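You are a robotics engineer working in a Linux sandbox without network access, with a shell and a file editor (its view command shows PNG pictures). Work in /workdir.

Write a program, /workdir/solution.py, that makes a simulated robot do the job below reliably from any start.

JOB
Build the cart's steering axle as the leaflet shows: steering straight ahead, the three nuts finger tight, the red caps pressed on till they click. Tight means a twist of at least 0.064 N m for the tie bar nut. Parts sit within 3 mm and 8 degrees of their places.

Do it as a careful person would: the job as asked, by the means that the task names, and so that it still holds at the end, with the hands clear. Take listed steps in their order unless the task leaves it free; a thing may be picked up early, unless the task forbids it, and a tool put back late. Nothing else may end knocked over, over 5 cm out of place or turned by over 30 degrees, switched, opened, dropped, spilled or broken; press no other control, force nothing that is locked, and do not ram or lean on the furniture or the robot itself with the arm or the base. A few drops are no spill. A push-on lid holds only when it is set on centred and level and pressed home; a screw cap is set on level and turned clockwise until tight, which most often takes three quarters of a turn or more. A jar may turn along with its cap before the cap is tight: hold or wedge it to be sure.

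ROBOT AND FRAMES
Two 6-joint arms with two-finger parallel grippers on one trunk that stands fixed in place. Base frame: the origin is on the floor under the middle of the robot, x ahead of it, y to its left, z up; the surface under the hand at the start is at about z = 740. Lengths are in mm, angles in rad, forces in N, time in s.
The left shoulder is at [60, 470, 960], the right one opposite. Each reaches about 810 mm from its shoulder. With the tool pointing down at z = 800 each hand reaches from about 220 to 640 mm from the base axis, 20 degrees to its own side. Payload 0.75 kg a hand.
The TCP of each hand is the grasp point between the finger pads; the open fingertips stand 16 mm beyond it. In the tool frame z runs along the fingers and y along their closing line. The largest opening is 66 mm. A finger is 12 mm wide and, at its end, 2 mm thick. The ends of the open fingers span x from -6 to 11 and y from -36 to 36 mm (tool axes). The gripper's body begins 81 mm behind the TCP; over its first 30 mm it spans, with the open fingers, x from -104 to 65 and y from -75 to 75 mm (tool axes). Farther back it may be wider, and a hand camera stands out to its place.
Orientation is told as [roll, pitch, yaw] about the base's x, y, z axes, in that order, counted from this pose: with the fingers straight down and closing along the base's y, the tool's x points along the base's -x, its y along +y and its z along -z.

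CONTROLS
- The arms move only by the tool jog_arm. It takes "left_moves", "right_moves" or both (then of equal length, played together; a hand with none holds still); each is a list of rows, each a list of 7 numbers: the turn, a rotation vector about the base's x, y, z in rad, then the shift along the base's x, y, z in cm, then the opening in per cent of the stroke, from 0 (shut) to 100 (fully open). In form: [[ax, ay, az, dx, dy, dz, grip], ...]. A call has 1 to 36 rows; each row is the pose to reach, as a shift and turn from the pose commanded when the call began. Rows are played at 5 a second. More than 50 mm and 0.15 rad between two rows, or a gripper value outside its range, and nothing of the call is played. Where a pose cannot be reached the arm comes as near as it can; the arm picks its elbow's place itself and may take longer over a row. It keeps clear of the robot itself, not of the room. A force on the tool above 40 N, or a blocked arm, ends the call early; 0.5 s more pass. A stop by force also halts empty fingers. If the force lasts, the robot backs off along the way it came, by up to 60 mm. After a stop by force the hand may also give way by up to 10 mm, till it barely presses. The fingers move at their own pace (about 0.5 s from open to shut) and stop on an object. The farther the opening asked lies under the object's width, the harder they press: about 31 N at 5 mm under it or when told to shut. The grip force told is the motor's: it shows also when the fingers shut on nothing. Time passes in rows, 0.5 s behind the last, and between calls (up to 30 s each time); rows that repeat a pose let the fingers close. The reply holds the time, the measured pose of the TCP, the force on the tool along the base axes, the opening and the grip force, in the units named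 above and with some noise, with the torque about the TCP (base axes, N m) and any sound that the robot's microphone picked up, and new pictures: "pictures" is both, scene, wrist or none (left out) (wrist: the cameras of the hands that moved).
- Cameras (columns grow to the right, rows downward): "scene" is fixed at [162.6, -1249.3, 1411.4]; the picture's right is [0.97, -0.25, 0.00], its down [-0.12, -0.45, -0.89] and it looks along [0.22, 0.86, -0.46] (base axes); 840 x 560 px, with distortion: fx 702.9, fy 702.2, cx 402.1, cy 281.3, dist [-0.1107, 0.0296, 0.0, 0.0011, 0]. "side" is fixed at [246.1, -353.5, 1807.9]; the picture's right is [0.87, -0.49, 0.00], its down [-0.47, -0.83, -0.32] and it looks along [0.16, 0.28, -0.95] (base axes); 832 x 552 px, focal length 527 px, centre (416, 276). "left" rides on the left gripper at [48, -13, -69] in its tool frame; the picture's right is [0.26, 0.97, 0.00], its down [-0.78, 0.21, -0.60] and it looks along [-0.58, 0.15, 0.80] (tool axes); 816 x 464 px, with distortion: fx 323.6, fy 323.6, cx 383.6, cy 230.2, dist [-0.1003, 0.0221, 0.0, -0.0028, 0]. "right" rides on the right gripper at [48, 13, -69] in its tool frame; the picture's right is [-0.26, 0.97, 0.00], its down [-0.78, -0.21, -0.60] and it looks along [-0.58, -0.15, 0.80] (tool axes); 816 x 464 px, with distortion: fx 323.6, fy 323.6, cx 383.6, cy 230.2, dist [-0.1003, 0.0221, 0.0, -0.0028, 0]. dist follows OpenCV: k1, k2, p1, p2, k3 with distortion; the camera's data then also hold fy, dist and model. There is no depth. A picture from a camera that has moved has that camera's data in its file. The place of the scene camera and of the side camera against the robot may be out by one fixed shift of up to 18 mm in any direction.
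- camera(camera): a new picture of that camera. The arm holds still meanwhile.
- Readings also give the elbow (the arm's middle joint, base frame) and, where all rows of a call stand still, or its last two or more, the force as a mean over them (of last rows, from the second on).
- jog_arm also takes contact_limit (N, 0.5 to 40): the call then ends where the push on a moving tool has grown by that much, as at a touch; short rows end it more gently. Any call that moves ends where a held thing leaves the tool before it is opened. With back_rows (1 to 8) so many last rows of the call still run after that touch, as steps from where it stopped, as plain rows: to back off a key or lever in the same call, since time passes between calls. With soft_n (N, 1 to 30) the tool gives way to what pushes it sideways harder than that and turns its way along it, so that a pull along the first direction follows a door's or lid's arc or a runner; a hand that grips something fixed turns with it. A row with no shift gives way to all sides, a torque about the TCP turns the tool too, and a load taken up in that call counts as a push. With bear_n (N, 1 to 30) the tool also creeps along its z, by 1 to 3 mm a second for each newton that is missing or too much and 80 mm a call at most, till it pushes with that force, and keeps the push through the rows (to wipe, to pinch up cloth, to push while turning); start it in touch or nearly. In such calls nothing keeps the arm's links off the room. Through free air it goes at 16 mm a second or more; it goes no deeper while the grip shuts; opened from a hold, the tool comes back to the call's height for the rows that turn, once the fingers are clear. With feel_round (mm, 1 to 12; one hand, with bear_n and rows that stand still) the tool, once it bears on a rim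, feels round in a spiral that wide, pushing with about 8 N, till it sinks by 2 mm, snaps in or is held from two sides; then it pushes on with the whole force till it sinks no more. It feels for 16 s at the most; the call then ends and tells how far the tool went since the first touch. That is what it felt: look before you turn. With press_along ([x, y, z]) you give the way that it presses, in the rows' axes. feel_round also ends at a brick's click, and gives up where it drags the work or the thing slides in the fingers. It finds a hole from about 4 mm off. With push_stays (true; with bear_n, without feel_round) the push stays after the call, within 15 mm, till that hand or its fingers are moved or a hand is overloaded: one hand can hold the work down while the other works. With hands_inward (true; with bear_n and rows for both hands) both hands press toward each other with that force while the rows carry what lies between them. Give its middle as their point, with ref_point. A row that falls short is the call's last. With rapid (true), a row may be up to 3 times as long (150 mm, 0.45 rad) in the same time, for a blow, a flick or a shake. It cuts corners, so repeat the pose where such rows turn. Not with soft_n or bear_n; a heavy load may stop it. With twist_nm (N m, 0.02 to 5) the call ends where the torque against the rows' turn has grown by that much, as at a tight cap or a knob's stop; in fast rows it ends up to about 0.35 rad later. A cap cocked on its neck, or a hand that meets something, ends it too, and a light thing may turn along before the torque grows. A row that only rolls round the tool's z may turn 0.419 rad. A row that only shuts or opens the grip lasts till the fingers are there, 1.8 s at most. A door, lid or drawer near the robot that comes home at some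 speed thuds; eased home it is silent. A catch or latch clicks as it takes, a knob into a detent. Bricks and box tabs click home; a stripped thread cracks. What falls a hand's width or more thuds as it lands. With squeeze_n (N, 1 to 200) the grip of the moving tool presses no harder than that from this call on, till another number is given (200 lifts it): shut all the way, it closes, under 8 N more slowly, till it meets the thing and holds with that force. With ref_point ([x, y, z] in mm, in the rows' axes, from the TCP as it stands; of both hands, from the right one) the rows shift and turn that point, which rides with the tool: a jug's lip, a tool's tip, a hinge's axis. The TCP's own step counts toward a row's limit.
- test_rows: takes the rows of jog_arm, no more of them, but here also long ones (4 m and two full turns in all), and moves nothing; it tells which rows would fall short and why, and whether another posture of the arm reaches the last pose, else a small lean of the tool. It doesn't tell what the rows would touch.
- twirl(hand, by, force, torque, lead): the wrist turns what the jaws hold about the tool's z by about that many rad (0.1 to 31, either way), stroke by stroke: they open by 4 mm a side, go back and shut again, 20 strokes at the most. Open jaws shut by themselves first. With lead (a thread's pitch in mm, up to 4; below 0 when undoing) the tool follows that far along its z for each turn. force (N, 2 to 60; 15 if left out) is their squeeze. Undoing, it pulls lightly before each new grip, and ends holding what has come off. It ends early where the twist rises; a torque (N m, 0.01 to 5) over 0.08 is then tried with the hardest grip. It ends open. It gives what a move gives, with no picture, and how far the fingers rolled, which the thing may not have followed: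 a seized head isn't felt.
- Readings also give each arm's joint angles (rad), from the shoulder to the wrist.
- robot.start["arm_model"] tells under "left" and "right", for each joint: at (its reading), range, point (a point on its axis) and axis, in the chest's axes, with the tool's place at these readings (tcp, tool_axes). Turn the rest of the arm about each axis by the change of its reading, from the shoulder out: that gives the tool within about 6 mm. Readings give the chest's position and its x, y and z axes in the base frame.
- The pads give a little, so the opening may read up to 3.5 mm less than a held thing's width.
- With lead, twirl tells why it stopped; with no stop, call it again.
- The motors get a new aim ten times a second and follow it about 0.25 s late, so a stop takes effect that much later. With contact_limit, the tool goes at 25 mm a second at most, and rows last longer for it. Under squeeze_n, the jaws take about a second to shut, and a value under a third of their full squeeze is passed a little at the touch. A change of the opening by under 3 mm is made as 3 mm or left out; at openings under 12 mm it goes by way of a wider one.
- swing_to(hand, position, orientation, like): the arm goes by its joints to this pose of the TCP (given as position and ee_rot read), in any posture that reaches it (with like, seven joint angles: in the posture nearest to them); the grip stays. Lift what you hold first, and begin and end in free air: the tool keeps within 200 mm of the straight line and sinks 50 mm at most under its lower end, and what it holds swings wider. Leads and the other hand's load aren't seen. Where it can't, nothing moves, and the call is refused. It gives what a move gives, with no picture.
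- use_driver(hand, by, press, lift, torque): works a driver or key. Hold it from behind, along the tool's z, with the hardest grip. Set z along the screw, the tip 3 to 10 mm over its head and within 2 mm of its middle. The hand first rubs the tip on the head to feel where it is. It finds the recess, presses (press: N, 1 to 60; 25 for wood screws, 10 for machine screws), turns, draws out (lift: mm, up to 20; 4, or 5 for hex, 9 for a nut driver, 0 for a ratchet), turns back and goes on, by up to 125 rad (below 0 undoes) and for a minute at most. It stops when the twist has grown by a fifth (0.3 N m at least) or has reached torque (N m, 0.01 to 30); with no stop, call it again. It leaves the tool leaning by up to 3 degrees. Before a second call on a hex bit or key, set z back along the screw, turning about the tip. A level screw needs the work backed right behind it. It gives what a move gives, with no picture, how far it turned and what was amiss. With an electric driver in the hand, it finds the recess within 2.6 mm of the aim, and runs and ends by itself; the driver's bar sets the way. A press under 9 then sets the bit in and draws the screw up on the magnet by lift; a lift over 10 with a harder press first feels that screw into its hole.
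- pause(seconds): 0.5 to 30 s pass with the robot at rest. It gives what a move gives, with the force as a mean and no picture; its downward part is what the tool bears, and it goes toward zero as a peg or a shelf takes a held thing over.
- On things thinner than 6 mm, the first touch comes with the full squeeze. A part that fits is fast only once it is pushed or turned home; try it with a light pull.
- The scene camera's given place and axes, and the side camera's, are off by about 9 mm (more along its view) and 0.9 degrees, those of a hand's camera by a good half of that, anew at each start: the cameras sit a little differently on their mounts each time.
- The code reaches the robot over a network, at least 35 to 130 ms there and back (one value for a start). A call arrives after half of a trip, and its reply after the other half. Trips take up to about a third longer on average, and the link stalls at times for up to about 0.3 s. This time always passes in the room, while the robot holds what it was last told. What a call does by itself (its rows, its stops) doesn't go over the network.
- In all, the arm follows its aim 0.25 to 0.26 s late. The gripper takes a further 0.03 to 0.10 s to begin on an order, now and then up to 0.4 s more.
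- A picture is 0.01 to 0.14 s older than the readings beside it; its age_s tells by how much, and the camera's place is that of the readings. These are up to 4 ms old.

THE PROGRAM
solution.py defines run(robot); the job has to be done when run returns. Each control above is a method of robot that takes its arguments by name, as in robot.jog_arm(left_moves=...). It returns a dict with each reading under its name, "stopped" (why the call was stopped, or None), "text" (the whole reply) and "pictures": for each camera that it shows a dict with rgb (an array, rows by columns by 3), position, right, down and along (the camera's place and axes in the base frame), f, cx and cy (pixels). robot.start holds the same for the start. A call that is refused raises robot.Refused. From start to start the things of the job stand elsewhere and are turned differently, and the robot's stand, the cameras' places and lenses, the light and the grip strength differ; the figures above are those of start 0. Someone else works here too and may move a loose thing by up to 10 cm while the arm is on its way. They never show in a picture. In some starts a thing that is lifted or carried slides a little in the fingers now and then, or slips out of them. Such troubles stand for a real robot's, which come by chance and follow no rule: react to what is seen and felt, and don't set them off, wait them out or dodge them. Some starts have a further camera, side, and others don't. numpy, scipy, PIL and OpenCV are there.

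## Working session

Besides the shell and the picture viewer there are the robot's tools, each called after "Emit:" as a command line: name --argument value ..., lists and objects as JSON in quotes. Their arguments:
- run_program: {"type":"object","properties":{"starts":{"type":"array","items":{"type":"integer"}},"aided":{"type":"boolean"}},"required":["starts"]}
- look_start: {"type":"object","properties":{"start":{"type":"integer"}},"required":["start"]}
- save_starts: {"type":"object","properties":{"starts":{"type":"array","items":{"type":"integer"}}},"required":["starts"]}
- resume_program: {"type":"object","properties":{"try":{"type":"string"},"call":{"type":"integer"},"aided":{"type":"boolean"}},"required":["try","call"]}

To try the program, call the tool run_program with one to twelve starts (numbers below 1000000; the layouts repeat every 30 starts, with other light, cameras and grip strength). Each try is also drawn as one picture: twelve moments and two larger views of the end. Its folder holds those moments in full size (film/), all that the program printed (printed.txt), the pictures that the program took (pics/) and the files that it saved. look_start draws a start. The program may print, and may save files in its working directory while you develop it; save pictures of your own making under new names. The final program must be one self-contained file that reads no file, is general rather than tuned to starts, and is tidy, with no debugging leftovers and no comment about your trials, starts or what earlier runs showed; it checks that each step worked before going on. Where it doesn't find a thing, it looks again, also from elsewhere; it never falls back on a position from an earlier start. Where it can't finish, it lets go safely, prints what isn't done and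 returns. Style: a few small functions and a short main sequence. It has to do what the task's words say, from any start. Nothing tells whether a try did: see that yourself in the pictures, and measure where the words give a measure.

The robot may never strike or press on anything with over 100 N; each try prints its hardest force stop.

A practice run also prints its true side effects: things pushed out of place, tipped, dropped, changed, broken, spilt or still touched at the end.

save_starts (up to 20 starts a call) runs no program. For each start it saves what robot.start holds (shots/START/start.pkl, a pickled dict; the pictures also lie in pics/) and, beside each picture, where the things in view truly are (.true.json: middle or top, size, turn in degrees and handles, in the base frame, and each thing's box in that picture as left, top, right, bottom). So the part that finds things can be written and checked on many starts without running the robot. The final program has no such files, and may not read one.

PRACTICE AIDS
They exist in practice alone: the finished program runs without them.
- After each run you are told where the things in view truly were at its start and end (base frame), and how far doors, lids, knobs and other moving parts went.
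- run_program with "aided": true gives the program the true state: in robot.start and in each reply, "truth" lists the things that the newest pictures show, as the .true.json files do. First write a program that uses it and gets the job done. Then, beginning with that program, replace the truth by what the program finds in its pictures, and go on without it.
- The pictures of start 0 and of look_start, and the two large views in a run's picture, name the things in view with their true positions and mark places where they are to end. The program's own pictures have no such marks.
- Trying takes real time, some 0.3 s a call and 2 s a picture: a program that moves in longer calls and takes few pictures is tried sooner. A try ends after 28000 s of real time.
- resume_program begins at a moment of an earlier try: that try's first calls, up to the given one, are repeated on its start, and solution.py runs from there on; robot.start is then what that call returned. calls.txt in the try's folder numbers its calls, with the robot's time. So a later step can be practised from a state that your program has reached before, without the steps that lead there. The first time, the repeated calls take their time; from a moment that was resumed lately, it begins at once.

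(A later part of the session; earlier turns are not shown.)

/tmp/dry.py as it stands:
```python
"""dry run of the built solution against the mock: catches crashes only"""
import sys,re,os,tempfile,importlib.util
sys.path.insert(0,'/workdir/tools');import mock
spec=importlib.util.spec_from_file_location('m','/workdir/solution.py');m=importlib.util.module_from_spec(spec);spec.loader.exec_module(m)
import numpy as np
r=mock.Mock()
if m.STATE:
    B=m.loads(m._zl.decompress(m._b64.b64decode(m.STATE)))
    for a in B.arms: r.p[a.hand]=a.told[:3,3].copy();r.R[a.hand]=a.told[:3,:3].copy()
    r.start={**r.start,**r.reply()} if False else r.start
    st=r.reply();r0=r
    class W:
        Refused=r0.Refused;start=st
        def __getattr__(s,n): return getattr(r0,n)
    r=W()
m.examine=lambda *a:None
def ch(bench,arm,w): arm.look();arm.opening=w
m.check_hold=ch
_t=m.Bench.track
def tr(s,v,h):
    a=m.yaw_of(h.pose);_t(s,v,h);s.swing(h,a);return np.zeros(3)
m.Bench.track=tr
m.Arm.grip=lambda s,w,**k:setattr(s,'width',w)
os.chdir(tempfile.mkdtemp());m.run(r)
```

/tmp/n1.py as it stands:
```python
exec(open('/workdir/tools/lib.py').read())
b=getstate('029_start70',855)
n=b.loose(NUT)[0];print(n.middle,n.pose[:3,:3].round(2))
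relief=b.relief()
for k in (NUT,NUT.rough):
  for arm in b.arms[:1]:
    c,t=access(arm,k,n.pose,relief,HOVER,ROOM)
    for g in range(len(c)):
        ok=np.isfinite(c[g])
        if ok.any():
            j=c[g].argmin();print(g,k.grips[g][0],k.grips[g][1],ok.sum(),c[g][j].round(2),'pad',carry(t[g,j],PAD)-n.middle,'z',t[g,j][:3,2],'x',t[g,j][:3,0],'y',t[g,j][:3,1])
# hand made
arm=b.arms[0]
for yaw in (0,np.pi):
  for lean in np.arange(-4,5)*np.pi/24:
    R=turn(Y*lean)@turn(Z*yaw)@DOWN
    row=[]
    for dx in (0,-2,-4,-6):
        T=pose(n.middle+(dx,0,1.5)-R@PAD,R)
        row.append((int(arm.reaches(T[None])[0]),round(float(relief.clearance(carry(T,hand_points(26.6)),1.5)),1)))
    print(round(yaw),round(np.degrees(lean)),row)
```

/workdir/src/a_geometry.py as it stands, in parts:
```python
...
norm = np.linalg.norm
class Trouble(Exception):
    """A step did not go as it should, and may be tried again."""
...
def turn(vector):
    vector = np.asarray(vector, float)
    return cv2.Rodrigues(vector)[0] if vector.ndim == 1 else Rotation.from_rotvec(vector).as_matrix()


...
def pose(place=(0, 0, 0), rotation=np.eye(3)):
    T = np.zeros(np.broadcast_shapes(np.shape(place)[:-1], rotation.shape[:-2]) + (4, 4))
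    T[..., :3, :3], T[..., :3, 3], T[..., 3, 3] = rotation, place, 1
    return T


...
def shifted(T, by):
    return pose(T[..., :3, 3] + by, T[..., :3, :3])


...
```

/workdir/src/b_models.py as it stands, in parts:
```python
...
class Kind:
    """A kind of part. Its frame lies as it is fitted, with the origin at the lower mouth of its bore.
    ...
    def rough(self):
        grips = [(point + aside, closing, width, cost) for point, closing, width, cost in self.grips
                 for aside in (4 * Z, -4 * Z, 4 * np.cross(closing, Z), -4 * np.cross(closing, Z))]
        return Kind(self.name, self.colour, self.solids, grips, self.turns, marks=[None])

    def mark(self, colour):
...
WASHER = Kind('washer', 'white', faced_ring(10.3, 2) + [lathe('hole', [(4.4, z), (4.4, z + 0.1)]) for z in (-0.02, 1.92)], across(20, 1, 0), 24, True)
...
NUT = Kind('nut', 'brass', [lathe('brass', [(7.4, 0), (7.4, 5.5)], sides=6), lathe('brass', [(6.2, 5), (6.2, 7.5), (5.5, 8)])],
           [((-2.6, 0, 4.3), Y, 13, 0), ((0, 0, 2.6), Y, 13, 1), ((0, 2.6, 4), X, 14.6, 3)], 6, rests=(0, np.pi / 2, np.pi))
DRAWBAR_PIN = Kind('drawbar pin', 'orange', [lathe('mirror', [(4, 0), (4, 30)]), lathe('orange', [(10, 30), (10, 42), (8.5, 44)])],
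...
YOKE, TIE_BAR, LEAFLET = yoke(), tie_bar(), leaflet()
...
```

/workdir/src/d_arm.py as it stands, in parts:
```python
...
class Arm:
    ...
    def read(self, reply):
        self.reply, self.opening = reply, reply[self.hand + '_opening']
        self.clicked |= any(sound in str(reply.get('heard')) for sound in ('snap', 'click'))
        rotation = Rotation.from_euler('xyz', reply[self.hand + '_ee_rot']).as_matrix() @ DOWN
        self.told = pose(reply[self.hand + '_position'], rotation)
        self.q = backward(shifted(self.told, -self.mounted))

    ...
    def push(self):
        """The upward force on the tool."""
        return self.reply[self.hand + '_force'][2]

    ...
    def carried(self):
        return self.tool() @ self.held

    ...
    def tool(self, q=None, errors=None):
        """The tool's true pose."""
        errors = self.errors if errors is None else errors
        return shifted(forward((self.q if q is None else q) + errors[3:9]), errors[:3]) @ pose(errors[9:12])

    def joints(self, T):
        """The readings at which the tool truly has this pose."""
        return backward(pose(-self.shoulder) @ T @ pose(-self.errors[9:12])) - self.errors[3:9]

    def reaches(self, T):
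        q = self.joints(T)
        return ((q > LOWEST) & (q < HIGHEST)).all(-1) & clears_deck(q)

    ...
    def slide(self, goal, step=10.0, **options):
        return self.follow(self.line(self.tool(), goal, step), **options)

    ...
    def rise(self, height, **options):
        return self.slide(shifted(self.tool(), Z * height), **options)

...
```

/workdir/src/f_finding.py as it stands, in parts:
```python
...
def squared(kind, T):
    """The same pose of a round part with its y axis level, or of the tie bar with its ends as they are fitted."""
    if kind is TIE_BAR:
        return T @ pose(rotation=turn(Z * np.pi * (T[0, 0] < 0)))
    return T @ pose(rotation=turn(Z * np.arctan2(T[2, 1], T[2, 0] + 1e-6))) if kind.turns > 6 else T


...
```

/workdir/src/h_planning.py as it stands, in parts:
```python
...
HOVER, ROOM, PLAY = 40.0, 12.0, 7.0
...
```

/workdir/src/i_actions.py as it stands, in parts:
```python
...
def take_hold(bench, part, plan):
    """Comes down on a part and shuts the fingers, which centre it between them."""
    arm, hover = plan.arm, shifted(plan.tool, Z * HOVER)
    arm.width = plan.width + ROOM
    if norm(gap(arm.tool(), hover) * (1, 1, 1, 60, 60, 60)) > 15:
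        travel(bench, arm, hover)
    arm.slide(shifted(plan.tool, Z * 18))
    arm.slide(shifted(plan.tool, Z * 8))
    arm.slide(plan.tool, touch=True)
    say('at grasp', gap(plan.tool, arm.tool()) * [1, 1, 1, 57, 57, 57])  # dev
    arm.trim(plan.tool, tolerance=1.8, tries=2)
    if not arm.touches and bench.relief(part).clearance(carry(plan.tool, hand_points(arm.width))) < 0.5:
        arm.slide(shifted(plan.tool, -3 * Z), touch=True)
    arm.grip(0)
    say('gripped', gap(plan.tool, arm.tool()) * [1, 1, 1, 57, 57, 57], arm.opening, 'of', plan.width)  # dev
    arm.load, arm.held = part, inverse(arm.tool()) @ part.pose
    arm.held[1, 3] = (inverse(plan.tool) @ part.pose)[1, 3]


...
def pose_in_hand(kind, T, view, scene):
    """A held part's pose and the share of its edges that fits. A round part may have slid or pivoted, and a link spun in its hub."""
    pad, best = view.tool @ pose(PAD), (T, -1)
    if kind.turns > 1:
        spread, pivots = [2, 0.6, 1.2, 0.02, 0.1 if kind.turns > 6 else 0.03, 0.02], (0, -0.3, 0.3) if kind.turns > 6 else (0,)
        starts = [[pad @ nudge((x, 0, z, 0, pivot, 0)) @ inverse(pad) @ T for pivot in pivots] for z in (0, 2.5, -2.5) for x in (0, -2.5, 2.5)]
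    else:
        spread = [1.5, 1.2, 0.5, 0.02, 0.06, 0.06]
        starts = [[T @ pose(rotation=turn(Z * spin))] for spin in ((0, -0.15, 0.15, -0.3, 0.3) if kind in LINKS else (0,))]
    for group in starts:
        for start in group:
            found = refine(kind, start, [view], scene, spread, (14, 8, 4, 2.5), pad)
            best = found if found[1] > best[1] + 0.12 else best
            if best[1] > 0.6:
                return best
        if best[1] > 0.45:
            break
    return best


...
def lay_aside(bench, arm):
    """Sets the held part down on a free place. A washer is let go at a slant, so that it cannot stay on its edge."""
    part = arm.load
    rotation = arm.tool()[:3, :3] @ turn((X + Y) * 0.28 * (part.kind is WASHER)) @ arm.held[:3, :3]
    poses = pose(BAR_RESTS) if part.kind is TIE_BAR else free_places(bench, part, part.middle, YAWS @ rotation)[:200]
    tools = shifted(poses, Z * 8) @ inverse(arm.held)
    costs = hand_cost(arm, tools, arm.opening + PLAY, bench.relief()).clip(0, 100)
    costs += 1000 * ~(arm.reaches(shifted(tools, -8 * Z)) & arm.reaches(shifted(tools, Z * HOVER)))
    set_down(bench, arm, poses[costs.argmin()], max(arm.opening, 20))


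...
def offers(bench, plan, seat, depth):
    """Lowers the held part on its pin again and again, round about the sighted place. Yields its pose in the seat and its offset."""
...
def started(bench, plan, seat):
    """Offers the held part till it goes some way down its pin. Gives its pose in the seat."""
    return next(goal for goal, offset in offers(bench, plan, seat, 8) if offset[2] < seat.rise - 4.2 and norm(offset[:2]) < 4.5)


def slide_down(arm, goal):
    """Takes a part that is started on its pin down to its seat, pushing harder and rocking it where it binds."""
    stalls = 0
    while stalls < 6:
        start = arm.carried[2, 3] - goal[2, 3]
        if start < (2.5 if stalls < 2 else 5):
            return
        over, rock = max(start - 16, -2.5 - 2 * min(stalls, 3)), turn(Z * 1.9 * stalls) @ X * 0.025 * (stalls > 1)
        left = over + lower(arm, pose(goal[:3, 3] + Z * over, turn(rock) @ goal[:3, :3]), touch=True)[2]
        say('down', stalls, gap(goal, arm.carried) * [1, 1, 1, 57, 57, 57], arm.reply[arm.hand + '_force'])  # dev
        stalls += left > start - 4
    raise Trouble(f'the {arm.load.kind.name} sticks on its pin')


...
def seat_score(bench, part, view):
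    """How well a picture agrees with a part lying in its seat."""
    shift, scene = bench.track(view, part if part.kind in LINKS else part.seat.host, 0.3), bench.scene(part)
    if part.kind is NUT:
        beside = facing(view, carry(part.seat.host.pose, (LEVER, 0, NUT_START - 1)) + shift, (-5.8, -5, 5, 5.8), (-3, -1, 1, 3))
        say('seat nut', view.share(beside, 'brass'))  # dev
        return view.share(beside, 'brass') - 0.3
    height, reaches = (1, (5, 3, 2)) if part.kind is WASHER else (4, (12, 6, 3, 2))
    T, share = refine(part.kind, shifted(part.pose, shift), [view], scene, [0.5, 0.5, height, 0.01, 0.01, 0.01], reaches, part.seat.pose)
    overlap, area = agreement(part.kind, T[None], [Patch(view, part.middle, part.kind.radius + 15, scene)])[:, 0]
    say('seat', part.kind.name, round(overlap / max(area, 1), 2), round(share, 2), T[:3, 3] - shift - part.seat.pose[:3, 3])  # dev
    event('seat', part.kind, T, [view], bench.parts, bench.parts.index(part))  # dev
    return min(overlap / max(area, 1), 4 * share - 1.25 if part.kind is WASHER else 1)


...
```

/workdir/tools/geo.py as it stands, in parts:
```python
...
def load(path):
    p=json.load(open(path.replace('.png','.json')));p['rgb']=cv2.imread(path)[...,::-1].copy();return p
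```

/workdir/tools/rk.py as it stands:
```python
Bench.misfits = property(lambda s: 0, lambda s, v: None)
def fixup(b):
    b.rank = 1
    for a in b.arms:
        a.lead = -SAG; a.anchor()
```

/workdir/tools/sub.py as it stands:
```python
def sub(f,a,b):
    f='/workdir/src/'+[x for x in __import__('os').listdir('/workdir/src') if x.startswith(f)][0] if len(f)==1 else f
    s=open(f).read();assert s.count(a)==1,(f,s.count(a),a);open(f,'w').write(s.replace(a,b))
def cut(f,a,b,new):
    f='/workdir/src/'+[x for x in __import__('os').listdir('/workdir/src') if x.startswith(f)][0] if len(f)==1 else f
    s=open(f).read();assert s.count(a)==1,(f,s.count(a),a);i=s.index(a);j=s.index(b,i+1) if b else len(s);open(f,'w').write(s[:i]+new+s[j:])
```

```bash
cd /workdir && cat > /tmp/e1.py <<'E'
exec(open('/workdir/tools/sub.py').read())
sub('b','''        grips = [(point + aside, closing, width, cost) for point, closing, width, cost in self.grips
                 for aside in (4 * Z, -4 * Z, 4 * np.cross(closing, Z), -4 * np.cross(closing, Z))]
        return Kind(self.name, self.colour, self.solids, grips, self.turns, marks=[None])''',
'''        grips = [(point + aside, closing, width, cost) for point, closing, width, cost in self.grips
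                 for aside in (4 * Z, -4 * Z, 4 * np.cross(closing, Z), -4 * np.cross(closing, Z))]
        grips = [(point, *rest) for point, *rest in grips if norm(point[:2]) < 5 and 0 <= point[2] < self.height + 1]
        return Kind(self.name, self.colour, self.solids, grips, self.turns, marks=[None])''')
sub('b','((0, 2.6, 4), X, 14.6, 3)','((0, 2.6, 4.1), X, 14.6, 3)')
sub('f','''    """The same pose of a round part with its y axis level, or of the tie bar with its ends as they are fitted."""
    if kind is TIE_BAR:
        return T @ pose(rotation=turn(Z * np.pi * (T[0, 0] < 0)))
    return T @ pose(rotation=turn(Z * np.arctan2(T[2, 1], T[2, 0] + 1e-6))) if kind.turns > 6 else T''',
'''    """The pose of a round part with its y axis level, of a nut on its side with a flat down, or of the tie bar with its ends as fitted."""
    spin = np.arctan2(T[2, 1], T[2, 0] + 1e-6) if kind.turns > 6 else np.pi * (kind is TIE_BAR and T[0, 0] < 0)
    if kind is NUT and abs(T[2, 2]) < 0.35:
        spin = np.arctan2(-T[2, 0], T[2, 1])
    return T @ pose(rotation=turn(Z * spin))''')
sub('i','''    arm.slide(shifted(plan.tool, Z * 18))
    arm.slide(shifted(plan.tool, Z * 8))
    arm.slide(plan.tool, touch=True)
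''','''    for height in (18, 8, 0):
        arm.slide(shifted(plan.tool, Z * height), touch=not height)
        if arm.touches and arm.tool()[2, 3] > plan.tool[2, 3] + height + 7:
            arm.rise(HOVER, touch=True)
            raise Trouble(f'a finger is held up over the {part.kind.name}')
''')
sub('i','(0, -0.3, 0.3) if kind.turns > 6 else (0,)','(0, -0.3, 0.3, -0.6, 0.6) if kind.turns > 6 else (0,)')
sub('i','''    costs += 1000 * ~(arm.reaches(shifted(tools, -8 * Z)) & arm.reaches(shifted(tools, Z * HOVER)))
''','''    for ends in (shifted(tools, -8 * Z), shifted(tools, Z * HOVER)):
        costs += 200 * ~arm.reaches(ends) + 20 * norm((arm.tool(arm.joints(ends)) - ends)[:, :3, 3], axis=1)
''')
E
python3 /tmp/e1.py && python3 /tmp/n1.py | head -8; cat /tmp/s1.py | head -60; grep -n "def pose\|def shifted" -A8 src/a_geometry.py
```

```text
[-139.13 -317.48   -5.4 ] [[ 0.01  0.03 -1.  ]
 [-0.43 -0.9  -0.03]
 [-0.9   0.43 -0.  ]]
0 -30 [(0, -3.3), (0, -3.3), (0, 3.5), (0, 3.5)]
0 -22 [(0, -4.1), (0, -4.1), (0, 4.0), (0, 4.0)]
0 -15 [(0, -4.8), (0, -4.8), (0, 4.5), (0, 4.5)]
0 -7 [(0, -5.5), (0, -5.5), (0, 4.2), (0, 5.0)]
0 0 [(1, -6.2), (1, -6.2), (1, -0.6), (1, 5.3)]
import re,glob,collections,numpy as np
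np.set_printoptions(precision=1,suppress=True,linewidth=200)
num=lambda s:[float(x) for x in re.findall(r'-?\d+\.?\d*(?:e-?\d+)?',s)]
rows=[];seats=collections.defaultdict(list)
for f in sorted(glob.glob('runs/02[6789]_*/printed.txt')):
    r=f.split('/')[1];kind=None;cur=None;L=open(f).read().split('\n')
    for i,l in enumerate(L):
        m=re.match(r'\[(\d+) \d+s\] (.*)',l)
        if not m:
            if 'sticks' in l and cur: cur['out']='STICK'
            if 'not in its seat' in l and cur: cur['out']='NOTSEAT'
            continue
        c,t=int(m.group(1)),m.group(2)
        if t.startswith('MARK'): kind=t[5:];cur=None
        if t.startswith('threading'): v=num(t);th=(v[6]-v[2],np.hypot(v[0],v[1]),v[9],c);cur=None
        if t.startswith('down '):
            v=num(t)
            if cur is None: cur=dict(r=r,kind=kind,th=th,down=[],out='ok',seat=[]);rows.append(cur)
            cur['down'].append((v[0],np.hypot(v[1],v[2]),v[3],v[9]))
        if t.startswith('seat ') and not t.startswith('seat nut'):
            v=num(t)
            if cur: cur['seat'].append(v[:2]+v[4:5])
for k in sorted({x['kind'] for x in rows}):
    R=[x for x in rows if x['kind']==k]
    print(k,len(R),'lateral max pct',np.percentile([max(d[1] for d in x['down']) for x in R],[50,90,98]),'force at start',np.percentile([x['th'][2] for x in R],[50,90,98]),'first seat',np.percentile([x['seat'][0][:2] for x in R if x['seat']],[2,10,50],axis=0).T.round(2).tolist())
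    for x in R:
        lat=max(d[1] for d in x['down'])
        if k!='drawbar pin' and (x['out']!='ok' or lat>5.2 or x['th'][2]>7 and k!='red cap' or len(x['seat'])>1 and k!='washer'):
            print('    ',x['r'][1:],x['th'][3],x['out'],'depth %.1f lat %.1f F %.0f'%x['th'][:3],'maxlat %.1f'%lat,'end',np.array(x['down'][-1]),x['seat'])
44:def pose(place=(0, 0, 0), rotation=np.eye(3)):
45-    T = np.zeros(np.broadcast_shapes(np.shape(place)[:-1], rotation.shape[:-2]) + (4, 4))
46-    T[..., :3, :3], T[..., :3, 3], T[..., 3, 3] = rotation, place, 1
47-    return T
48-
49-
50-def nudge(six):
51-    """The pose made of a shift and a rotation vector."""
52-    return pose(six[:3], turn(six[3:]))
--
63:def shifted(T, by):
64-    return pose(T[..., :3, 3] + by, T[..., :3, :3])
65-
66-
67-def wrap(angle):
68-    return (angle + np.pi) % (2 * np.pi) - np.pi
69-
70-
71-def yaw_of(T):
```

```bash
cd /workdir && python3 /tmp/s1.py | cut -c1-230; sed -i 's/^n=b.loose(NUT)\[0\];/n=b.loose(NUT)[0];n.pose=squared(NUT,n.pose);/' /tmp/n1.py; python3 /tmp/n1.py | head -8
```

```text
drawbar pin 29 lateral max pct [2.3 3.7 4. ] force at start [1.2 2.  2.4] first seat [[0.71, 0.74, 0.87], [0.8, 0.85, 0.92]]
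left knuckle 44 lateral max pct [0.9 1.4 3.1] force at start [-0.6  0.2  1.2] first seat [[0.27, 0.56, 0.66], [0.44, 0.52, 0.6]]
     27_start9 216 ok depth 5.0 lat 1.2 F 3 maxlat 6.3 end [5.  6.  2.6 1.3] [[0.63, 0.69, -0.13]]
     29_start70 209 ok depth 6.1 lat 1.5 F 0 maxlat 1.6 end [0.  1.5 0.4 5. ] [[0.09, 0.59, -0.38], [0.72, 0.69, -0.18]]
red cap 85 lateral max pct [0.8 1.4 2.5] force at start [1.6 3.2 9.2] first seat [[0.47, 0.49, 0.85], [0.71, 0.83, 0.94]]
     27_start20 572 ok depth 6.7 lat 0.6 F -0 maxlat 0.7 end [ 0.   0.7 -0.9  2. ] [[-1.0, 0.0, 0.0], [-0.59, 0.08, 0.8], [-0.98, 0.0, 0.0], [-1.0, 0.11, 3.51]]
     29_start84 289 ok depth 5.8 lat 0.9 F 2 maxlat 0.8 end [0.  0.8 2.5 5.8] [[0.84, 0.84, 2.41], [0.85, 0.89, 2.06]]
right knuckle 46 lateral max pct [0.9 3.  6.7] force at start [-0.5  0.2  0.7] first seat [[0.21, 0.46, 0.6], [0.4, 0.49, 0.59]]
     27_start15 176 ok depth 8.5 lat 0.6 F 0 maxlat 5.0 end [ 2.   2.   3.3 14.8] [[-0.76, 0.12, 0.72], [-0.88, 0.03, -2.54], [-0.9, 0.03, -1.18], [-0.96, 0.08, 0.3]]
     29_start78 183 STICK depth 4.8 lat 0.4 F -0 maxlat 2.5 end [ 5.   2.4  7.1 20.6] []
     29_start78 215 ok depth 6.4 lat 1.3 F 0 maxlat 22.0 end [ 3.  22.   4.9  0.7] [[0.55, 0.44, -3.61]]
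spacer 122 lateral max pct [1.2 2.3 4.1] force at start [1.2 2.  3. ] first seat [[-0.16, 0.27, 0.46], [0.15, 0.34, 0.5]]
     27_start23 398 ok depth 7.5 lat 2.0 F 2 maxlat 1.2 end [0.  1.2 2.4 1.4] [[-0.32, 0.51, 1.47], [0.17, 0.41, 2.28]]
     27_start3 597 ok depth 12.6 lat 2.2 F 0 maxlat 5.1 end [ 2.   5.1  4.2 11.9] [[-0.9, 0.08, 0.81], [0.79, 0.57, 3.05]]
     27_start3 685 ok depth 7.2 lat 0.9 F 1 maxlat 1.0 end [ 0.   0.8 -1.9  1.4] [[-0.86, 0.0, 0.0], [0.12, 0.17, -0.42]]
     28_start30 433 ok depth 6.7 lat 1.5 F -0 maxlat 1.2 end [0.  0.9 0.5 4.4] [[0.06, 0.38, 1.35], [-0.65, 0.44, 4.54], [0.49, 0.73, 1.27]]
thrust collar 137 lateral max pct [0.8 1.4 2.2] force at start [ 1.4  2.4 10.1] first seat [[0.03, 0.16, 0.38], [0.54, 0.57, 0.74]]
     26_start16 67 ok depth 8.2 lat 0.4 F 1 maxlat 0.6 end [0.  0.6 0.3 6.4] [[0.05, 0.57, 0.48], [0.51, 0.48, -0.12]]
     26_start3 352 STICK depth 4.6 lat 2.3 F 1 maxlat 2.5 end [ 5.   2.4 40.2 17.4] []
     27_start18 68 ok depth 8.0 lat 0.7 F 2 maxlat 0.4 end [0.  0.3 0.2 1.7] [[0.1, 0.6, 1.43], [0.34, 0.65, -1.94]]
     28_start30 128 ok depth 8.8 lat 0.9 F 8 maxlat 1.2 end [0.  1.  0.  1.4] [[0.15, 0.75, 0.77]]
     28_start42 97 ok depth 4.3 lat 2.5 F 2 maxlat 1.1 end [0.  1.1 2.2 6.9] [[0.02, 0.67, 0.49], [0.52, 0.58, 2.19]]
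     28_start44 66 ok depth 7.2 lat 0.2 F 10 maxlat 0.4 end [0.  0.4 1.3 4.9] [[0.35, 0.72, 0.6]]
     28_start44 92 ok depth 13.6 lat 1.4 F 0 maxlat 1.4 end [ 0.   1.1 -1.   5.4] [[-0.03, 0.56, 1.49], [0.28, 0.65, -1.95]]
     29_start71 104 ok depth 9.2 lat 0.3 F 2 maxlat 0.6 end [ 0.   0.6 -0.3  5.4] [[0.03, 0.55, 2.41], [0.16, 0.71, 0.43]]
     29_start71 123 ok depth 8.8 lat 0.9 F 1 maxlat 0.6 end [ 0.   0.5 -0.5 11.8] [[0.04, 0.71, 1.53], [0.45, 0.69, 1.07]]
     29_start73 76 STICK depth 4.4 lat 0.5 F 7 maxlat 1.1 end [ 5.   1.1 44.4 22.1] []
     29_start73 106 STICK depth 4.8 lat 0.9 F 14 maxlat 1.7 end [ 5.   1.7 41.9 22.5] []
     29_start78 65 ok depth 4.5 lat 2.9 F 11 maxlat 9.0 end [4.  8.9 4.7 4. ] [[-0.82, 0.11, -0.9], [0.18, 0.13, -3.46]]
     29_start79 54 ok depth 4.9 lat 0.5 F 14 maxlat 2.3 end [0.  2.2 1.2 3.2] [[0.38, 0.62, -0.25]]
tie bar 31 lateral max pct [1.7 5.7 9.5] force at start [-0.5  0.2  1. ] first seat [[0.37, 0.38, 0.44], [0.45, 0.54, 0.67]]
     26_start16 478 STICK depth 5.2 lat 0.7 F 2 maxlat 9.0 end [ 5.   9.   5.5 11.3] []
     26_start26 501 ok depth 4.7 lat 2.2 F -0 maxlat 7.1 end [3.  5.8 3.  8.3] [[0.5, 0.68, 6.03]]
     26_start4 549 ok depth 5.9 lat 0.8 F -0 maxlat 10.3 end [5.  7.5 1.3 7.7] [[0.52, 0.68, 2.78]]
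     27_start23 475 ok depth 9.0 lat 1.5 F -0 maxlat 5.7 end [ 2.   5.7  4.7 10.7] [[0.46, 0.81, 1.79]]
washer 28 lateral max pct [1.  1.8 3.1] force at start [1.4 1.9 4.9] first seat [[-0.01, 0.33, 0.8], [0.3, 0.54, 0.69]]
yoke 47 lateral max pct [0.8 2.  5.4] force at start [-1.7  0.6  9.9] first seat [[0.52, 0.61, 0.76], [0.7, 0.71, 0.77]]
     27_start23 136 STICK depth 4.5 lat 3.5 F 2 maxlat 5.3 end [ 5.   4.9 35.5 14.6] [[0.63, 0.73, 0.05]]
     28_start33 142 ok depth 5.9 lat 3.6 F 10 maxlat 6.8 end [ 2.   4.7 -3.9  0.8] [[0.76, 0.77, 0.26]]
     28_start55 116 STICK depth 5.6 lat 1.2 F 2 maxlat 1.8 end [ 5.   1.7  5.9 10.1] []
     29_start76 184 STICK depth 7.4 lat 0.8 F 5 maxlat 3.4 end [ 5.   3.2 30.4 10.4] []
     29_start76 222 STICK depth 6.0 lat 2.4 F 10 maxlat 4.4 end [ 5.   4.1 32.4 17.1] []
[-139.13 -317.48   -5.4 ] [[ 0.03 -0.   -1.  ]
 [-1.   -0.   -0.03]
 [-0.    1.   -0.  ]]
6 [0.  2.6 8.1] [1. 0. 0.] 2 1.91 pad [-4.1  -0.12  2.6 ] z [ 0.  0. -1.] x [1.   0.03 0.  ] y [ 0.03 -1.   -0.  ]
0 -30 [(0, -3.3), (0, -3.3), (0, 3.5), (0, 3.5)]
0 -22 [(0, -4.1), (0, -4.1), (0, 4.0), (0, 4.0)]
0 -15 [(0, -4.8), (0, -4.8), (0, 4.5), (0, 4.5)]
0 -7 [(0, -5.5), (0, -5.5), (0, 4.2), (0, 5.0)]
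```

```bash
cd /workdir && cat > /tmp/e2.py <<'E'
exec(open('/workdir/tools/sub.py').read())
sub('i','''    """Offers the held part till it goes some way down its pin. Gives its pose in the seat."""
    return next(goal for goal, offset in offers(bench, plan, seat, 8) if offset[2] < seat.rise - 4.2 and norm(offset[:2]) < 4.5)''',
'''    """Offers the held part till it goes farther down its pin than the hand gives under the push. Gives its pose in the seat."""
    return next(goal for goal, offset in offers(bench, plan, seat, 8)
                if offset[2] + max(plan.arm.push - 2.5, 0) / 6 < seat.rise - 4.2 and norm(offset[:2]) < 4.5)''')
sub('i','''        start = arm.carried[2, 3] - goal[2, 3]
        if start <''','''        *aside, start = (arm.carried - goal)[:3, 3]
        if norm(aside) > 7.5 and arm.load.kind is not TIE_BAR:
            raise Trouble(f'the {arm.load.kind.name} has slid off its pin')
        if start <''')
sub('i',"4 * share - 1.25 if part.kind is WASHER else 1)","4 * share - 1.25)")
E
python3 /tmp/e2.py && python3 tools/build.py 2400 tools/rk.py v/s0/state_0034.pkl && timeout 560 python3 tools/dry.py 2>&1 | tail -4 | cut -c1-200; cat tools/hooks.py | head -70; cat tools/build.py
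```

```text
resume at 34
[891 0s] steer -1.1 [0.7, -0.2, -0.4] 13
Stopped, as the steering does not stay where it is set. Not done: steering straight ahead.
[896 0s] MARK end
real s 167 cpu s 168

# ================= development hooks =================
import pickle as _pk, io as _io, base64 as _b64, zlib as _zl, time as _tm, traceback as _tb
np.set_printoptions(precision=2, suppress=True, linewidth=200)
LOG = dict(views=[], calls=[], events=[])
CALLS = [CALL0]
class Counted:
    def __init__(s, r): s._r = r; s.start = r.start; s.Refused = r.Refused
    def __getattr__(s, n):
        f = getattr(s._r, n)
        def g(**k):
            o = f(**k); CALLS[0] += 1
            LOG['calls'].append((CALLS[0], n, k, {a: b for a, b in o.items() if a not in ('pictures',)}))
            if o.get('stopped') or any('out of reach' in a for a in o): say('CALL', n, o.get('stopped'), [a for a in o if 'out of reach' in a])
            for a in o:
                if not a.startswith(('left_', 'right_', 'left j', 'right j', 'chest', 'time_s', 'stopped', 'text', 'pictures', 'stops so far', 'truth', 'right joints allow', 'left joints allow')): say('KEY', a, o[a])
            return o
        return g
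def say(*a): print(f'[{CALLS[0]} {LOG["calls"][-1][3]["time_s"] if LOG["calls"] else 0:.0f}s]', *a, flush=True)
_look0 = Arm.look
def _look(s):
    v = _look0(s); v.call, v.hand = CALLS[0], s.hand; LOG['views'].append(dumps(v)); return v
Arm.look = _look
KINDS = {k.name: k for k in list(globals().values()) if isinstance(k, Kind)}
def _new(name): return object.__new__(globals()[name])
class _P(_pk.Pickler):
    def __init__(s, f, light): super().__init__(f); s.light = light
    def persistent_id(s, o):
        if o is _new: return ('new',)
        if isinstance(o, Kind): return ('kind', o.name)
        if isinstance(o, Counted): return ('robot',)
        if isinstance(o, View): return ('view', {k: v for k, v in o.__dict__.items() if k not in ('rgb', 'smooth', 'linear', 'fingers', 'glitter')})
    def reducer_override(s, o):
        for c, drop in ((Arm, ('robot', 'reply')), (Part, ()), (Seat, ()), (Bench, ('views',))):
            if isinstance(o, c): return _new, (c.__name__,), {k: v for k, v in o.__dict__.items() if k not in drop}
        return NotImplemented
Part.seat = None
Part.fast = False
def nut_truth(arm): return [(t['name'][-6:], t['centre'], t['yaw'], t['tilt']) for t in arm.reply.get('truth', []) if 'nut' in t['name'] and t['centre'][2] > 790]
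Arm.lead = -SAG
Arm.clicked = False
Arm.shunned = ()
Arm.aims = []
Bench.avoided = []
Bench.misfits = 0
def dumps(o):
    f = _io.BytesIO(); _P(f, True).dump(o); return f.getvalue()
def loads(b, robot=None, folder=None):
    class U(_pk.Unpickler):
        def persistent_load(s, p):
            if p[0] == 'kind': return KINDS[p[1]]
            if p[0] == 'robot': return robot
            if p[0] == 'new': return _new
            o = object.__new__(dict(view=View, arm=Arm, part=Part, bench=Bench)[p[0]]); o.__dict__.update(p[1])
            if p[0] == 'arm':
                o.robot, o.load = robot, None
                if robot: o.read(robot.start)
            if p[0] == 'bench':
                o.views = []; o.beam = Part(BEAM, np.eye(4)); o.lost = np.zeros(3)
                for a, i in zip(o.arms, o.load): a.load = None if i is None else o.parts[i]
            if p[0] == 'view':
                o.signals = {}; o.fingers = [(FINGERS[side], o.tool @ pose(Y * side * o.opening / 2)) for side in FINGERS]
                o.__class__ = LazyView; o.folder = folder
            return o
    o = U(_io.BytesIO(b)).load()
    if isinstance(o, Bench):
        o.views = []
        for a in o.arms:
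            a.robot = robot
            if robot: a.read(robot.start)
"""usage: build.py [limit_s] [extra.py] [state_file] | build.py final"""
import sys,glob,re,base64,zlib
src=''.join(open(f).read() for f in sorted(glob.glob('/workdir/src/*.py')))
a=sys.argv[1:]
if a[:1]==['final']:
    src='\n'.join(l.replace('  # final','') for l in src.split('\n') if not l.rstrip().endswith('# dev'))
else:
    src='\n'.join(l for l in src.split('\n') if not l.rstrip().endswith('# final'))
    for f in a[1:]:
        if f.endswith('.py'): src+='\n'+open(f).read()
    st=[f for f in a if f.endswith('.pkl')]
    call=int(re.search(r'state_(\d+)',st[0]).group(1)) if st else 0
    src+=open('/workdir/tools/hooks.py').read().replace('CALL0',str(call))
    src+='STATE = %r\n'%(base64.b64encode(zlib.compress(open(st[0],'rb').read())) if st else None)
    src+=open('/workdir/tools/watchdog.txt').read().replace('LIMIT_S',a[0])
    print('resume at',call)
compile(src,'solution.py','exec');open('/workdir/solution.py','w').write(src)
```

```bash
cd /workdir && cp -r src bak/src_030 && python3 tools/build.py 6000; df -h /workdir | tail -1
```

```text
resume at 0
/dev/vda        252G   12G   70G  15% /
```

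Emit:
run_program --starts '[100,114,105,108,106,91,92,94,95,97,99,112]'

```text
start 100: the program ran to its end; ended at 1976 s after 994 calls; force stops 0; side effects: none; picture: runs/030_start100/film.png
truly, at the start (base frame, mm): left steering knuckle middle [576.0, 204.0, 768.0], turned 15.0 degrees; right steering knuckle middle [522.0, -345.0, 768.0], turned -90.0 degrees; steering yoke middle [560.0, -432.0, 768.0], turned -90.0 degrees; steering tie bar middle [581.0, -50.0, 768.0], turned -90.0 degrees; thrust collar middle [504.0, -56.0, 756.0], turned -178.0 degrees; link spacer middle [298.0, 214.0, 757.0], turned 140.0 degrees; tie bar washer middle [385.0, -282.0, 762.0], turned -90.0 degrees; thrust collar middle [332.0, -53.0, 756.0], turned 21.0 degrees; link spacer middle [412.0, 258.0, 757.0], turned -146.0 degrees; tie bar washer middle [385.0, -334.0, 762.0], turned -90.0 degrees; thrust collar middle [349.0, 391.0, 744.0], turned 42.0 degrees; link spacer middle [312.0, 296.0, 757.0], turned -68.0 degrees; tie bar washer middle [385.0, -386.0, 762.0], turned -90.0 degrees; drawbar pin middle [278.0, -41.0, 762.0], turned 41.0 degrees; tie bar nut middle [551.0, -489.0, 744.0], turned -92.0 degrees; kingpin cap middle [527.0, 103.0, 759.0], turned -161.0 degrees
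truly, at the end (base frame, mm): left steering knuckle middle [467.0, 117.0, 800.0], turned -91.0 degrees; right steering knuckle middle [467.0, -217.0, 800.0], turned -90.0 degrees; steering yoke middle [426.0, -49.0, 801.0], turned -91.0 degrees; steering tie bar middle [508.0, -50.0, 801.0], turned -90.0 degrees; thrust collar middle [428.0, -49.0, 781.0], turned -141.0 degrees; link spacer middle [508.0, -189.0, 794.0], turned 88.0 degrees; tie bar washer middle [508.0, -190.0, 804.0], turned -100.0 degrees; thrust collar middle [429.0, -189.0, 781.0], turned 34.0 degrees; tie bar washer middle [508.0, -50.0, 804.0], turned -59.0 degrees; thrust collar middle [428.0, 91.0, 781.0], turned 84.0 degrees; link spacer middle [508.0, 89.0, 794.0], turned -108.0 degrees; tie bar washer middle [508.0, 89.0, 804.0], turned -19.0 degrees; drawbar pin middle [351.0, -48.0, 784.0], turned 43.0 degrees; tie bar nut middle [508.0, 89.0, 809.0], turned -110.0 degrees; kingpin cap middle [428.0, 91.0, 825.0], turned 179.0 degrees; tie bar nut middle [509.0, -189.0, 809.0], turned 0.0 degrees
 0.61 [0.25 0.4  0.12] -8.2
[932 1856s] steer -8.7 [2.7, 3.9, 1.1] 32.2
[933 1857s] track yoke 0.45 [-0.03  0.31 -0.43] -1.8
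[933 1857s] steer -2.2 [4.6, 5.1, 1.3] 32.2
[934 1858s] track yoke 0.66 [0.21 0.3  0.19] -0.3
[934 1858s] steer -0.3 [1.4, 2.4, 1.1] 32.2
[938 1865s] track right knuckle 0.43 [-0.06  0.41  0.65] -1.0
[940 1872s] track left knuckle 0.44 [0.88 0.95 0.37] -1.1
[942 1879s] track yoke 0.58 [0.15 0.2  0.51] -0.1
[943 1881s] track right knuckle 0.47 [-0.3  -0.16  0.18] -1.0
[945 1887s] track left knuckle 0.4 [ 0.99 -0.58 -0.63] 2.6
[945 1887s] MARK drawbar pin
[948 1899s] examine drawbar pin 0.92 [-150.5     9.27    9.82] moved [0.01 1.31 0.15] tilt 0
[948 1899s] plan right 0.3 True [-77.97  -2.08   6.7 ] tilt 0
[951 1903s] at grasp [-0.76 -0.21 -0.08 -0.17 -0.   -0.08]
[952 1905s] gripped [-0.85 -0.29 -0.36 -0.11  0.1  -0.08] 18.5 of 20.0
[953 1907s] in hand 0.89 18.5 [0.66 0.57 0.4 ] [ 0.27  2.73 -0.02]
[955 1909s] in hand 0.92 18.2 [ 0.15 -0.    0.14] [-0.09 -1.09  0.  ]
[955 1909s] track yoke 0.52 [-0.29  0.01 -0.17] -0.8
[957 1912s] lined up [0. 0.] [-0.56  0.36 33.45 -0.01  0.17  0.05]
[958 1913s] threading [ 0.21  0.65 22.51 -0.04  0.02  0.08] rise 30 [-0.4, 1.0, 0.7]
[959 1914s] down 0 [ 0.04  0.16  7.88  0.06 -0.04 -0.03] [0.4, 0.5, 1.6]
[960 1915s] down 0 [ 0.6   1.33  1.63  0.2  -0.22 -0.2 ] [-1.3, -0.7, 4.7]
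[963 1920s] track yoke 0.49 [-0.29  0.18 -0.06] -2.5
[963 1920s] seat drawbar pin 0.95 0.89 [ 0.52 -0.24  3.01]
[963 1920s] MARK set_steering
[964 1922s] track yoke 0.48 [-0.49 -0.06  0.26] -1.3
[968 1928s] at grasp [ 2.31  0.28  2.01  0.1  -0.42  0.05]
[970 1930s] gripped [-0.18 -0.43  0.2   0.11  0.09 -0.07] 21.6 of 22.0
[971 1931s] track right knuckle 0.45 [-0.18  0.13  0.23] -0.9
[971 1931s] steer -0.3 [-3.4, -2.6, -1.6] 21.6
[972 1932s] track right knuckle 0.44 [-0.1   0.45  0.48] -0.7
[972 1932s] steer 0.6 [-3.9, -2.7, -1.5] 21.6
[976 1938s] track right knuckle 0.47 [-0.06  0.26 -0.32] -1.1
[980 1943s] at grasp [ 0.22 -0.21 -0.16  0.12 -0.27  0.09]
[981 1944s] gripped [ 0.11 -0.37 -0.84  0.01 -0.03 -0.01] 21.6 of 22.0
[982 1945s] track right knuckle 0.44 [-0.01  0.3   0.3 ] -0.4
[982 1945s] steer 0.0 [-5.1, -3.8, 2.0] 21.6
[987 1956s] track left knuckle 0.47 [0.63 0.31 0.2 ] -1.0
[989 1963s] track yoke 0.56 [0.08 0.35 0.48] -0.5
[990 1965s] track right knuckle 0.49 [-0.19  0.18  0.5 ] 0.1
[992 1971s] track left knuckle 0.48 [ 0.61  0.38 -0.81] -0.9
The steering axle is built.
[994 1976s] MARK end
real s 3768 cpu s 239

start 114: the program ran to its end; ended at 2320 s after 1140 calls; force stops 0; side effects: none; picture: runs/030_start114/film.png
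truly, at the start (base frame, mm): left steering knuckle middle [627.0, 222.0, 768.0], turned 151.0 degrees; right steering knuckle middle [697.0, -332.0, 758.0], turned -80.0 degrees; steering yoke middle [542.0, -460.0, 768.0], turned 90.0 degrees; steering tie bar middle [631.0, -50.0, 768.0], turned -90.0 degrees; thrust collar middle [581.0, 72.0, 756.0], turned 66.0 degrees; link spacer middle [548.0, 3.0, 757.0], turned 162.0 degrees; tie bar washer middle [435.0, -282.0, 762.0], turned -90.0 degrees; thrust collar middle [566.0, 116.0, 756.0], turned 17.0 degrees; link spacer middle [431.0, 174.0, 757.0], turned -53.0 degrees; tie bar washer middle [435.0, -334.0, 762.0], turned -90.0 degrees; thrust collar middle [524.0, 366.0, 756.0], turned 150.0 degrees; link spacer middle [328.0, 123.0, 745.0], turned 61.0 degrees; tie bar washer middle [435.0, -386.0, 762.0], turned -90.0 degrees; drawbar pin middle [440.0, -245.0, 774.0], turned -33.0 degrees; tie bar nut middle [393.0, -387.0, 756.0], turned -105.0 degrees; kingpin cap middle [371.0, 286.0, 759.0], turned 163.0 degrees
truly, at the end (base frame, mm): left steering knuckle middle [517.0, 117.0, 800.0], turned -91.0 degrees; right steering knuckle middle [518.0, -217.0, 800.0], turned -89.0 degrees; steering yoke middle [477.0, -50.0, 801.0], turned -91.0 degrees; steering tie bar middle [559.0, -50.0, 801.0], turned -90.0 degrees; thrust collar middle [479.0, 90.0, 781.0], turned 120.0 degrees; link spacer middle [558.0, 89.0, 794.0], turned -54.0 degrees; tie bar washer middle [559.0, -190.0, 804.0], turned -86.0 degrees; thrust collar middle [479.0, -49.0, 781.0], turned 63.0 degrees; link spacer middle [559.0, -189.0, 794.0], turned -113.0 degrees; tie bar washer middle [558.0, -50.0, 804.0], turned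 -84.0 degrees; thrust collar middle [479.0, -189.0, 781.0], turned 160.0 degrees; tie bar washer middle [559.0, 90.0, 804.0], turned 87.0 degrees; drawbar pin middle [402.0, -49.0, 784.0], turned 5.0 degrees; tie bar nut middle [559.0, -51.0, 809.0], turned -179.0 degrees; kingpin cap middle [479.0, -50.0, 825.0], turned 128.0 degrees; tie bar nut middle [559.0, 89.0, 809.0], turned 119.0 degrees
0s] steer 1.8 [9.0, -8.0, 0.0] 21.4
[1081 2201s] track left knuckle 0.29 [-0.01 -0.01  0.79] 0.7
[1081 2201s] steer 6.4 [8.1, -7.7, 0.3] 21.4
[1086 2212s] track right knuckle 0.55 [ 0.54  0.98 -0.32] -0.9
[1088 2218s] track left knuckle 0.39 [-0.25  0.58 -0.55] 0.5
[1090 2225s] track yoke 0.53 [0.3  0.08 0.18] -0.4
[1091 2227s] track right knuckle 0.4 [ 0.49  0.01 -0.32] -0.2
[1093 2233s] track left knuckle 0.4 [-0.21  0.57 -0.7 ] 0.3
[1093 2233s] MARK drawbar pin
[1096 2244s] examine drawbar pin 0.91 [ 105.46 -278.7    22.02] moved [1.09 0.25 0.04] tilt 0
[1096 2244s] plan right 0.3 True [-78.     0.57   6.7 ] tilt 0
[1099 2248s] at grasp [-1.27 -0.44 -1.9   0.02  0.32  0.11]
[1102 2251s] gripped [-0.08 -0.01 -1.47  0.12 -0.03 -0.11] 18.6 of 20.0
[1103 2253s] in hand 0.57 18.6 [ 1.1  -0.06 -0.1 ] [0.03 0.97 0.05]
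[1105 2257s] in hand 0.77 18.6 [-0.77  0.53  0.21] [-0.02 -0.34  0.07]
[1105 2257s] track yoke 0.47 [ 0.66 -0.19  0.12] -1.4
[1108 2260s] lined up [0. 0.] [ 0.26 -0.05 32.06 -0.15 -0.11  0.02]
[1109 2262s] half in [ 1.24  3.96 27.76  0.69 -0.41  0.05] [-0.3, 0.1, 0.0]
[1110 2263s] threading [ 0.81  3.99 23.05  0.73 -0.29  0.07] rise 30 [-0.4, 1.4, 1.9]
[1111 2264s] down 0 [ 0.99  4.51 12.53  0.66 -0.2   0.21] [-0.4, -0.5, -0.1]
[1112 2265s] down 0 [ 1.2   5.09  3.83  0.74 -0.27  0.25] [-0.8, 0.8, 2.6]
[1113 2266s] down 0 [ 1.36  5.26  3.63  0.82 -0.35  0.26] [-0.3, 0.9, 4.3]
[1114 2267s] down 1 [ 1.25  5.37  3.03  0.82 -0.35  0.26] [-2.1, -1.9, 4.2]
[1117 2272s] track yoke 0.53 [0.51 0.49 0.48] -6.9
[1117 2272s] seat drawbar pin 0.97 0.89 [ 0.74 -0.28  3.47]
[1117 2272s] MARK set_steering
[1118 2275s] track yoke 0.55 [0.6  0.15 0.03] -6.4
[1122 2282s] at grasp [ 0.32  2.11  1.23  0.25  0.06 -0.07]
[1124 2284s] gripped [-0.06  0.7  -0.49 -0.02  0.21  0.02] 21.4 of 22.0
[1125 2285s] track right knuckle 0.49 [0.43 0.85 0.3 ] -2.2
[1125 2285s] steer -1.3 [-3.3, -1.1, 0.7] 21.4
[1126 2286s] track right knuckle 0.47 [0.37 0.58 0.47] -0.4
[1126 2286s] steer 1.3 [-4.3, -3.1, 0.3] 21.4
[1127 2288s] track right knuckle 0.48 [0.29 0.62 0.1 ] -0.0
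[1127 2288s] steer 2.1 [-4.7, -4.0, -0.7] 21.4
[1131 2293s] track right knuckle 0.41 [ 0.71  0.39 -0.55] -0.1
[1133 2300s] track left knuckle 0.4 [-0.52  0.69 -0.32] -0.9
[1135 2306s] track yoke 0.51 [ 0.57 -0.03 -0.14] -0.5
[1136 2309s] track right knuckle 0.48 [0.01 0.2  0.26] 0.3
[1138 2315s] track left knuckle 0.41 [-0.16  0.62 -0.23] -0.7
The steering axle is built.
[1140 2320s] MARK end
real s 4417 cpu s 301

start 105: the program ran to its end; ended at 1784 s after 900 calls; force stops 0; side effects: none; picture: runs/030_start105/film.png
truly, at the start (base frame, mm): left steering knuckle middle [569.0, 181.0, 768.0], turned 144.0 degrees; right steering knuckle middle [599.0, -393.0, 769.0], turned 108.0 degrees; steering yoke middle [388.0, -571.0, 763.0], turned 130.0 degrees; steering tie bar middle [581.0, -100.0, 768.0], turned -90.0 degrees; thrust collar middle [529.0, 6.0, 756.0], turned -5.0 degrees; link spacer middle [502.0, 70.0, 757.0], turned -110.0 degrees; tie bar washer middle [385.0, -332.0, 762.0], turned -90.0 degrees; thrust collar middle [417.0, 135.0, 756.0], turned -163.0 degrees; link spacer middle [445.0, 217.0, 757.0], turned 58.0 degrees; tie bar washer middle [385.0, -384.0, 762.0], turned -90.0 degrees; thrust collar middle [492.0, 275.0, 756.0], turned -179.0 degrees; link spacer middle [411.0, 316.0, 757.0], turned -104.0 degrees; tie bar washer middle [385.0, -436.0, 762.0], turned -90.0 degrees; drawbar pin middle [503.0, -284.0, 774.0], turned 165.0 degrees; tie bar nut middle [442.0, -404.0, 756.0], turned -20.0 degrees; kingpin cap middle [305.0, 78.0, 759.0], turned 19.0 degrees
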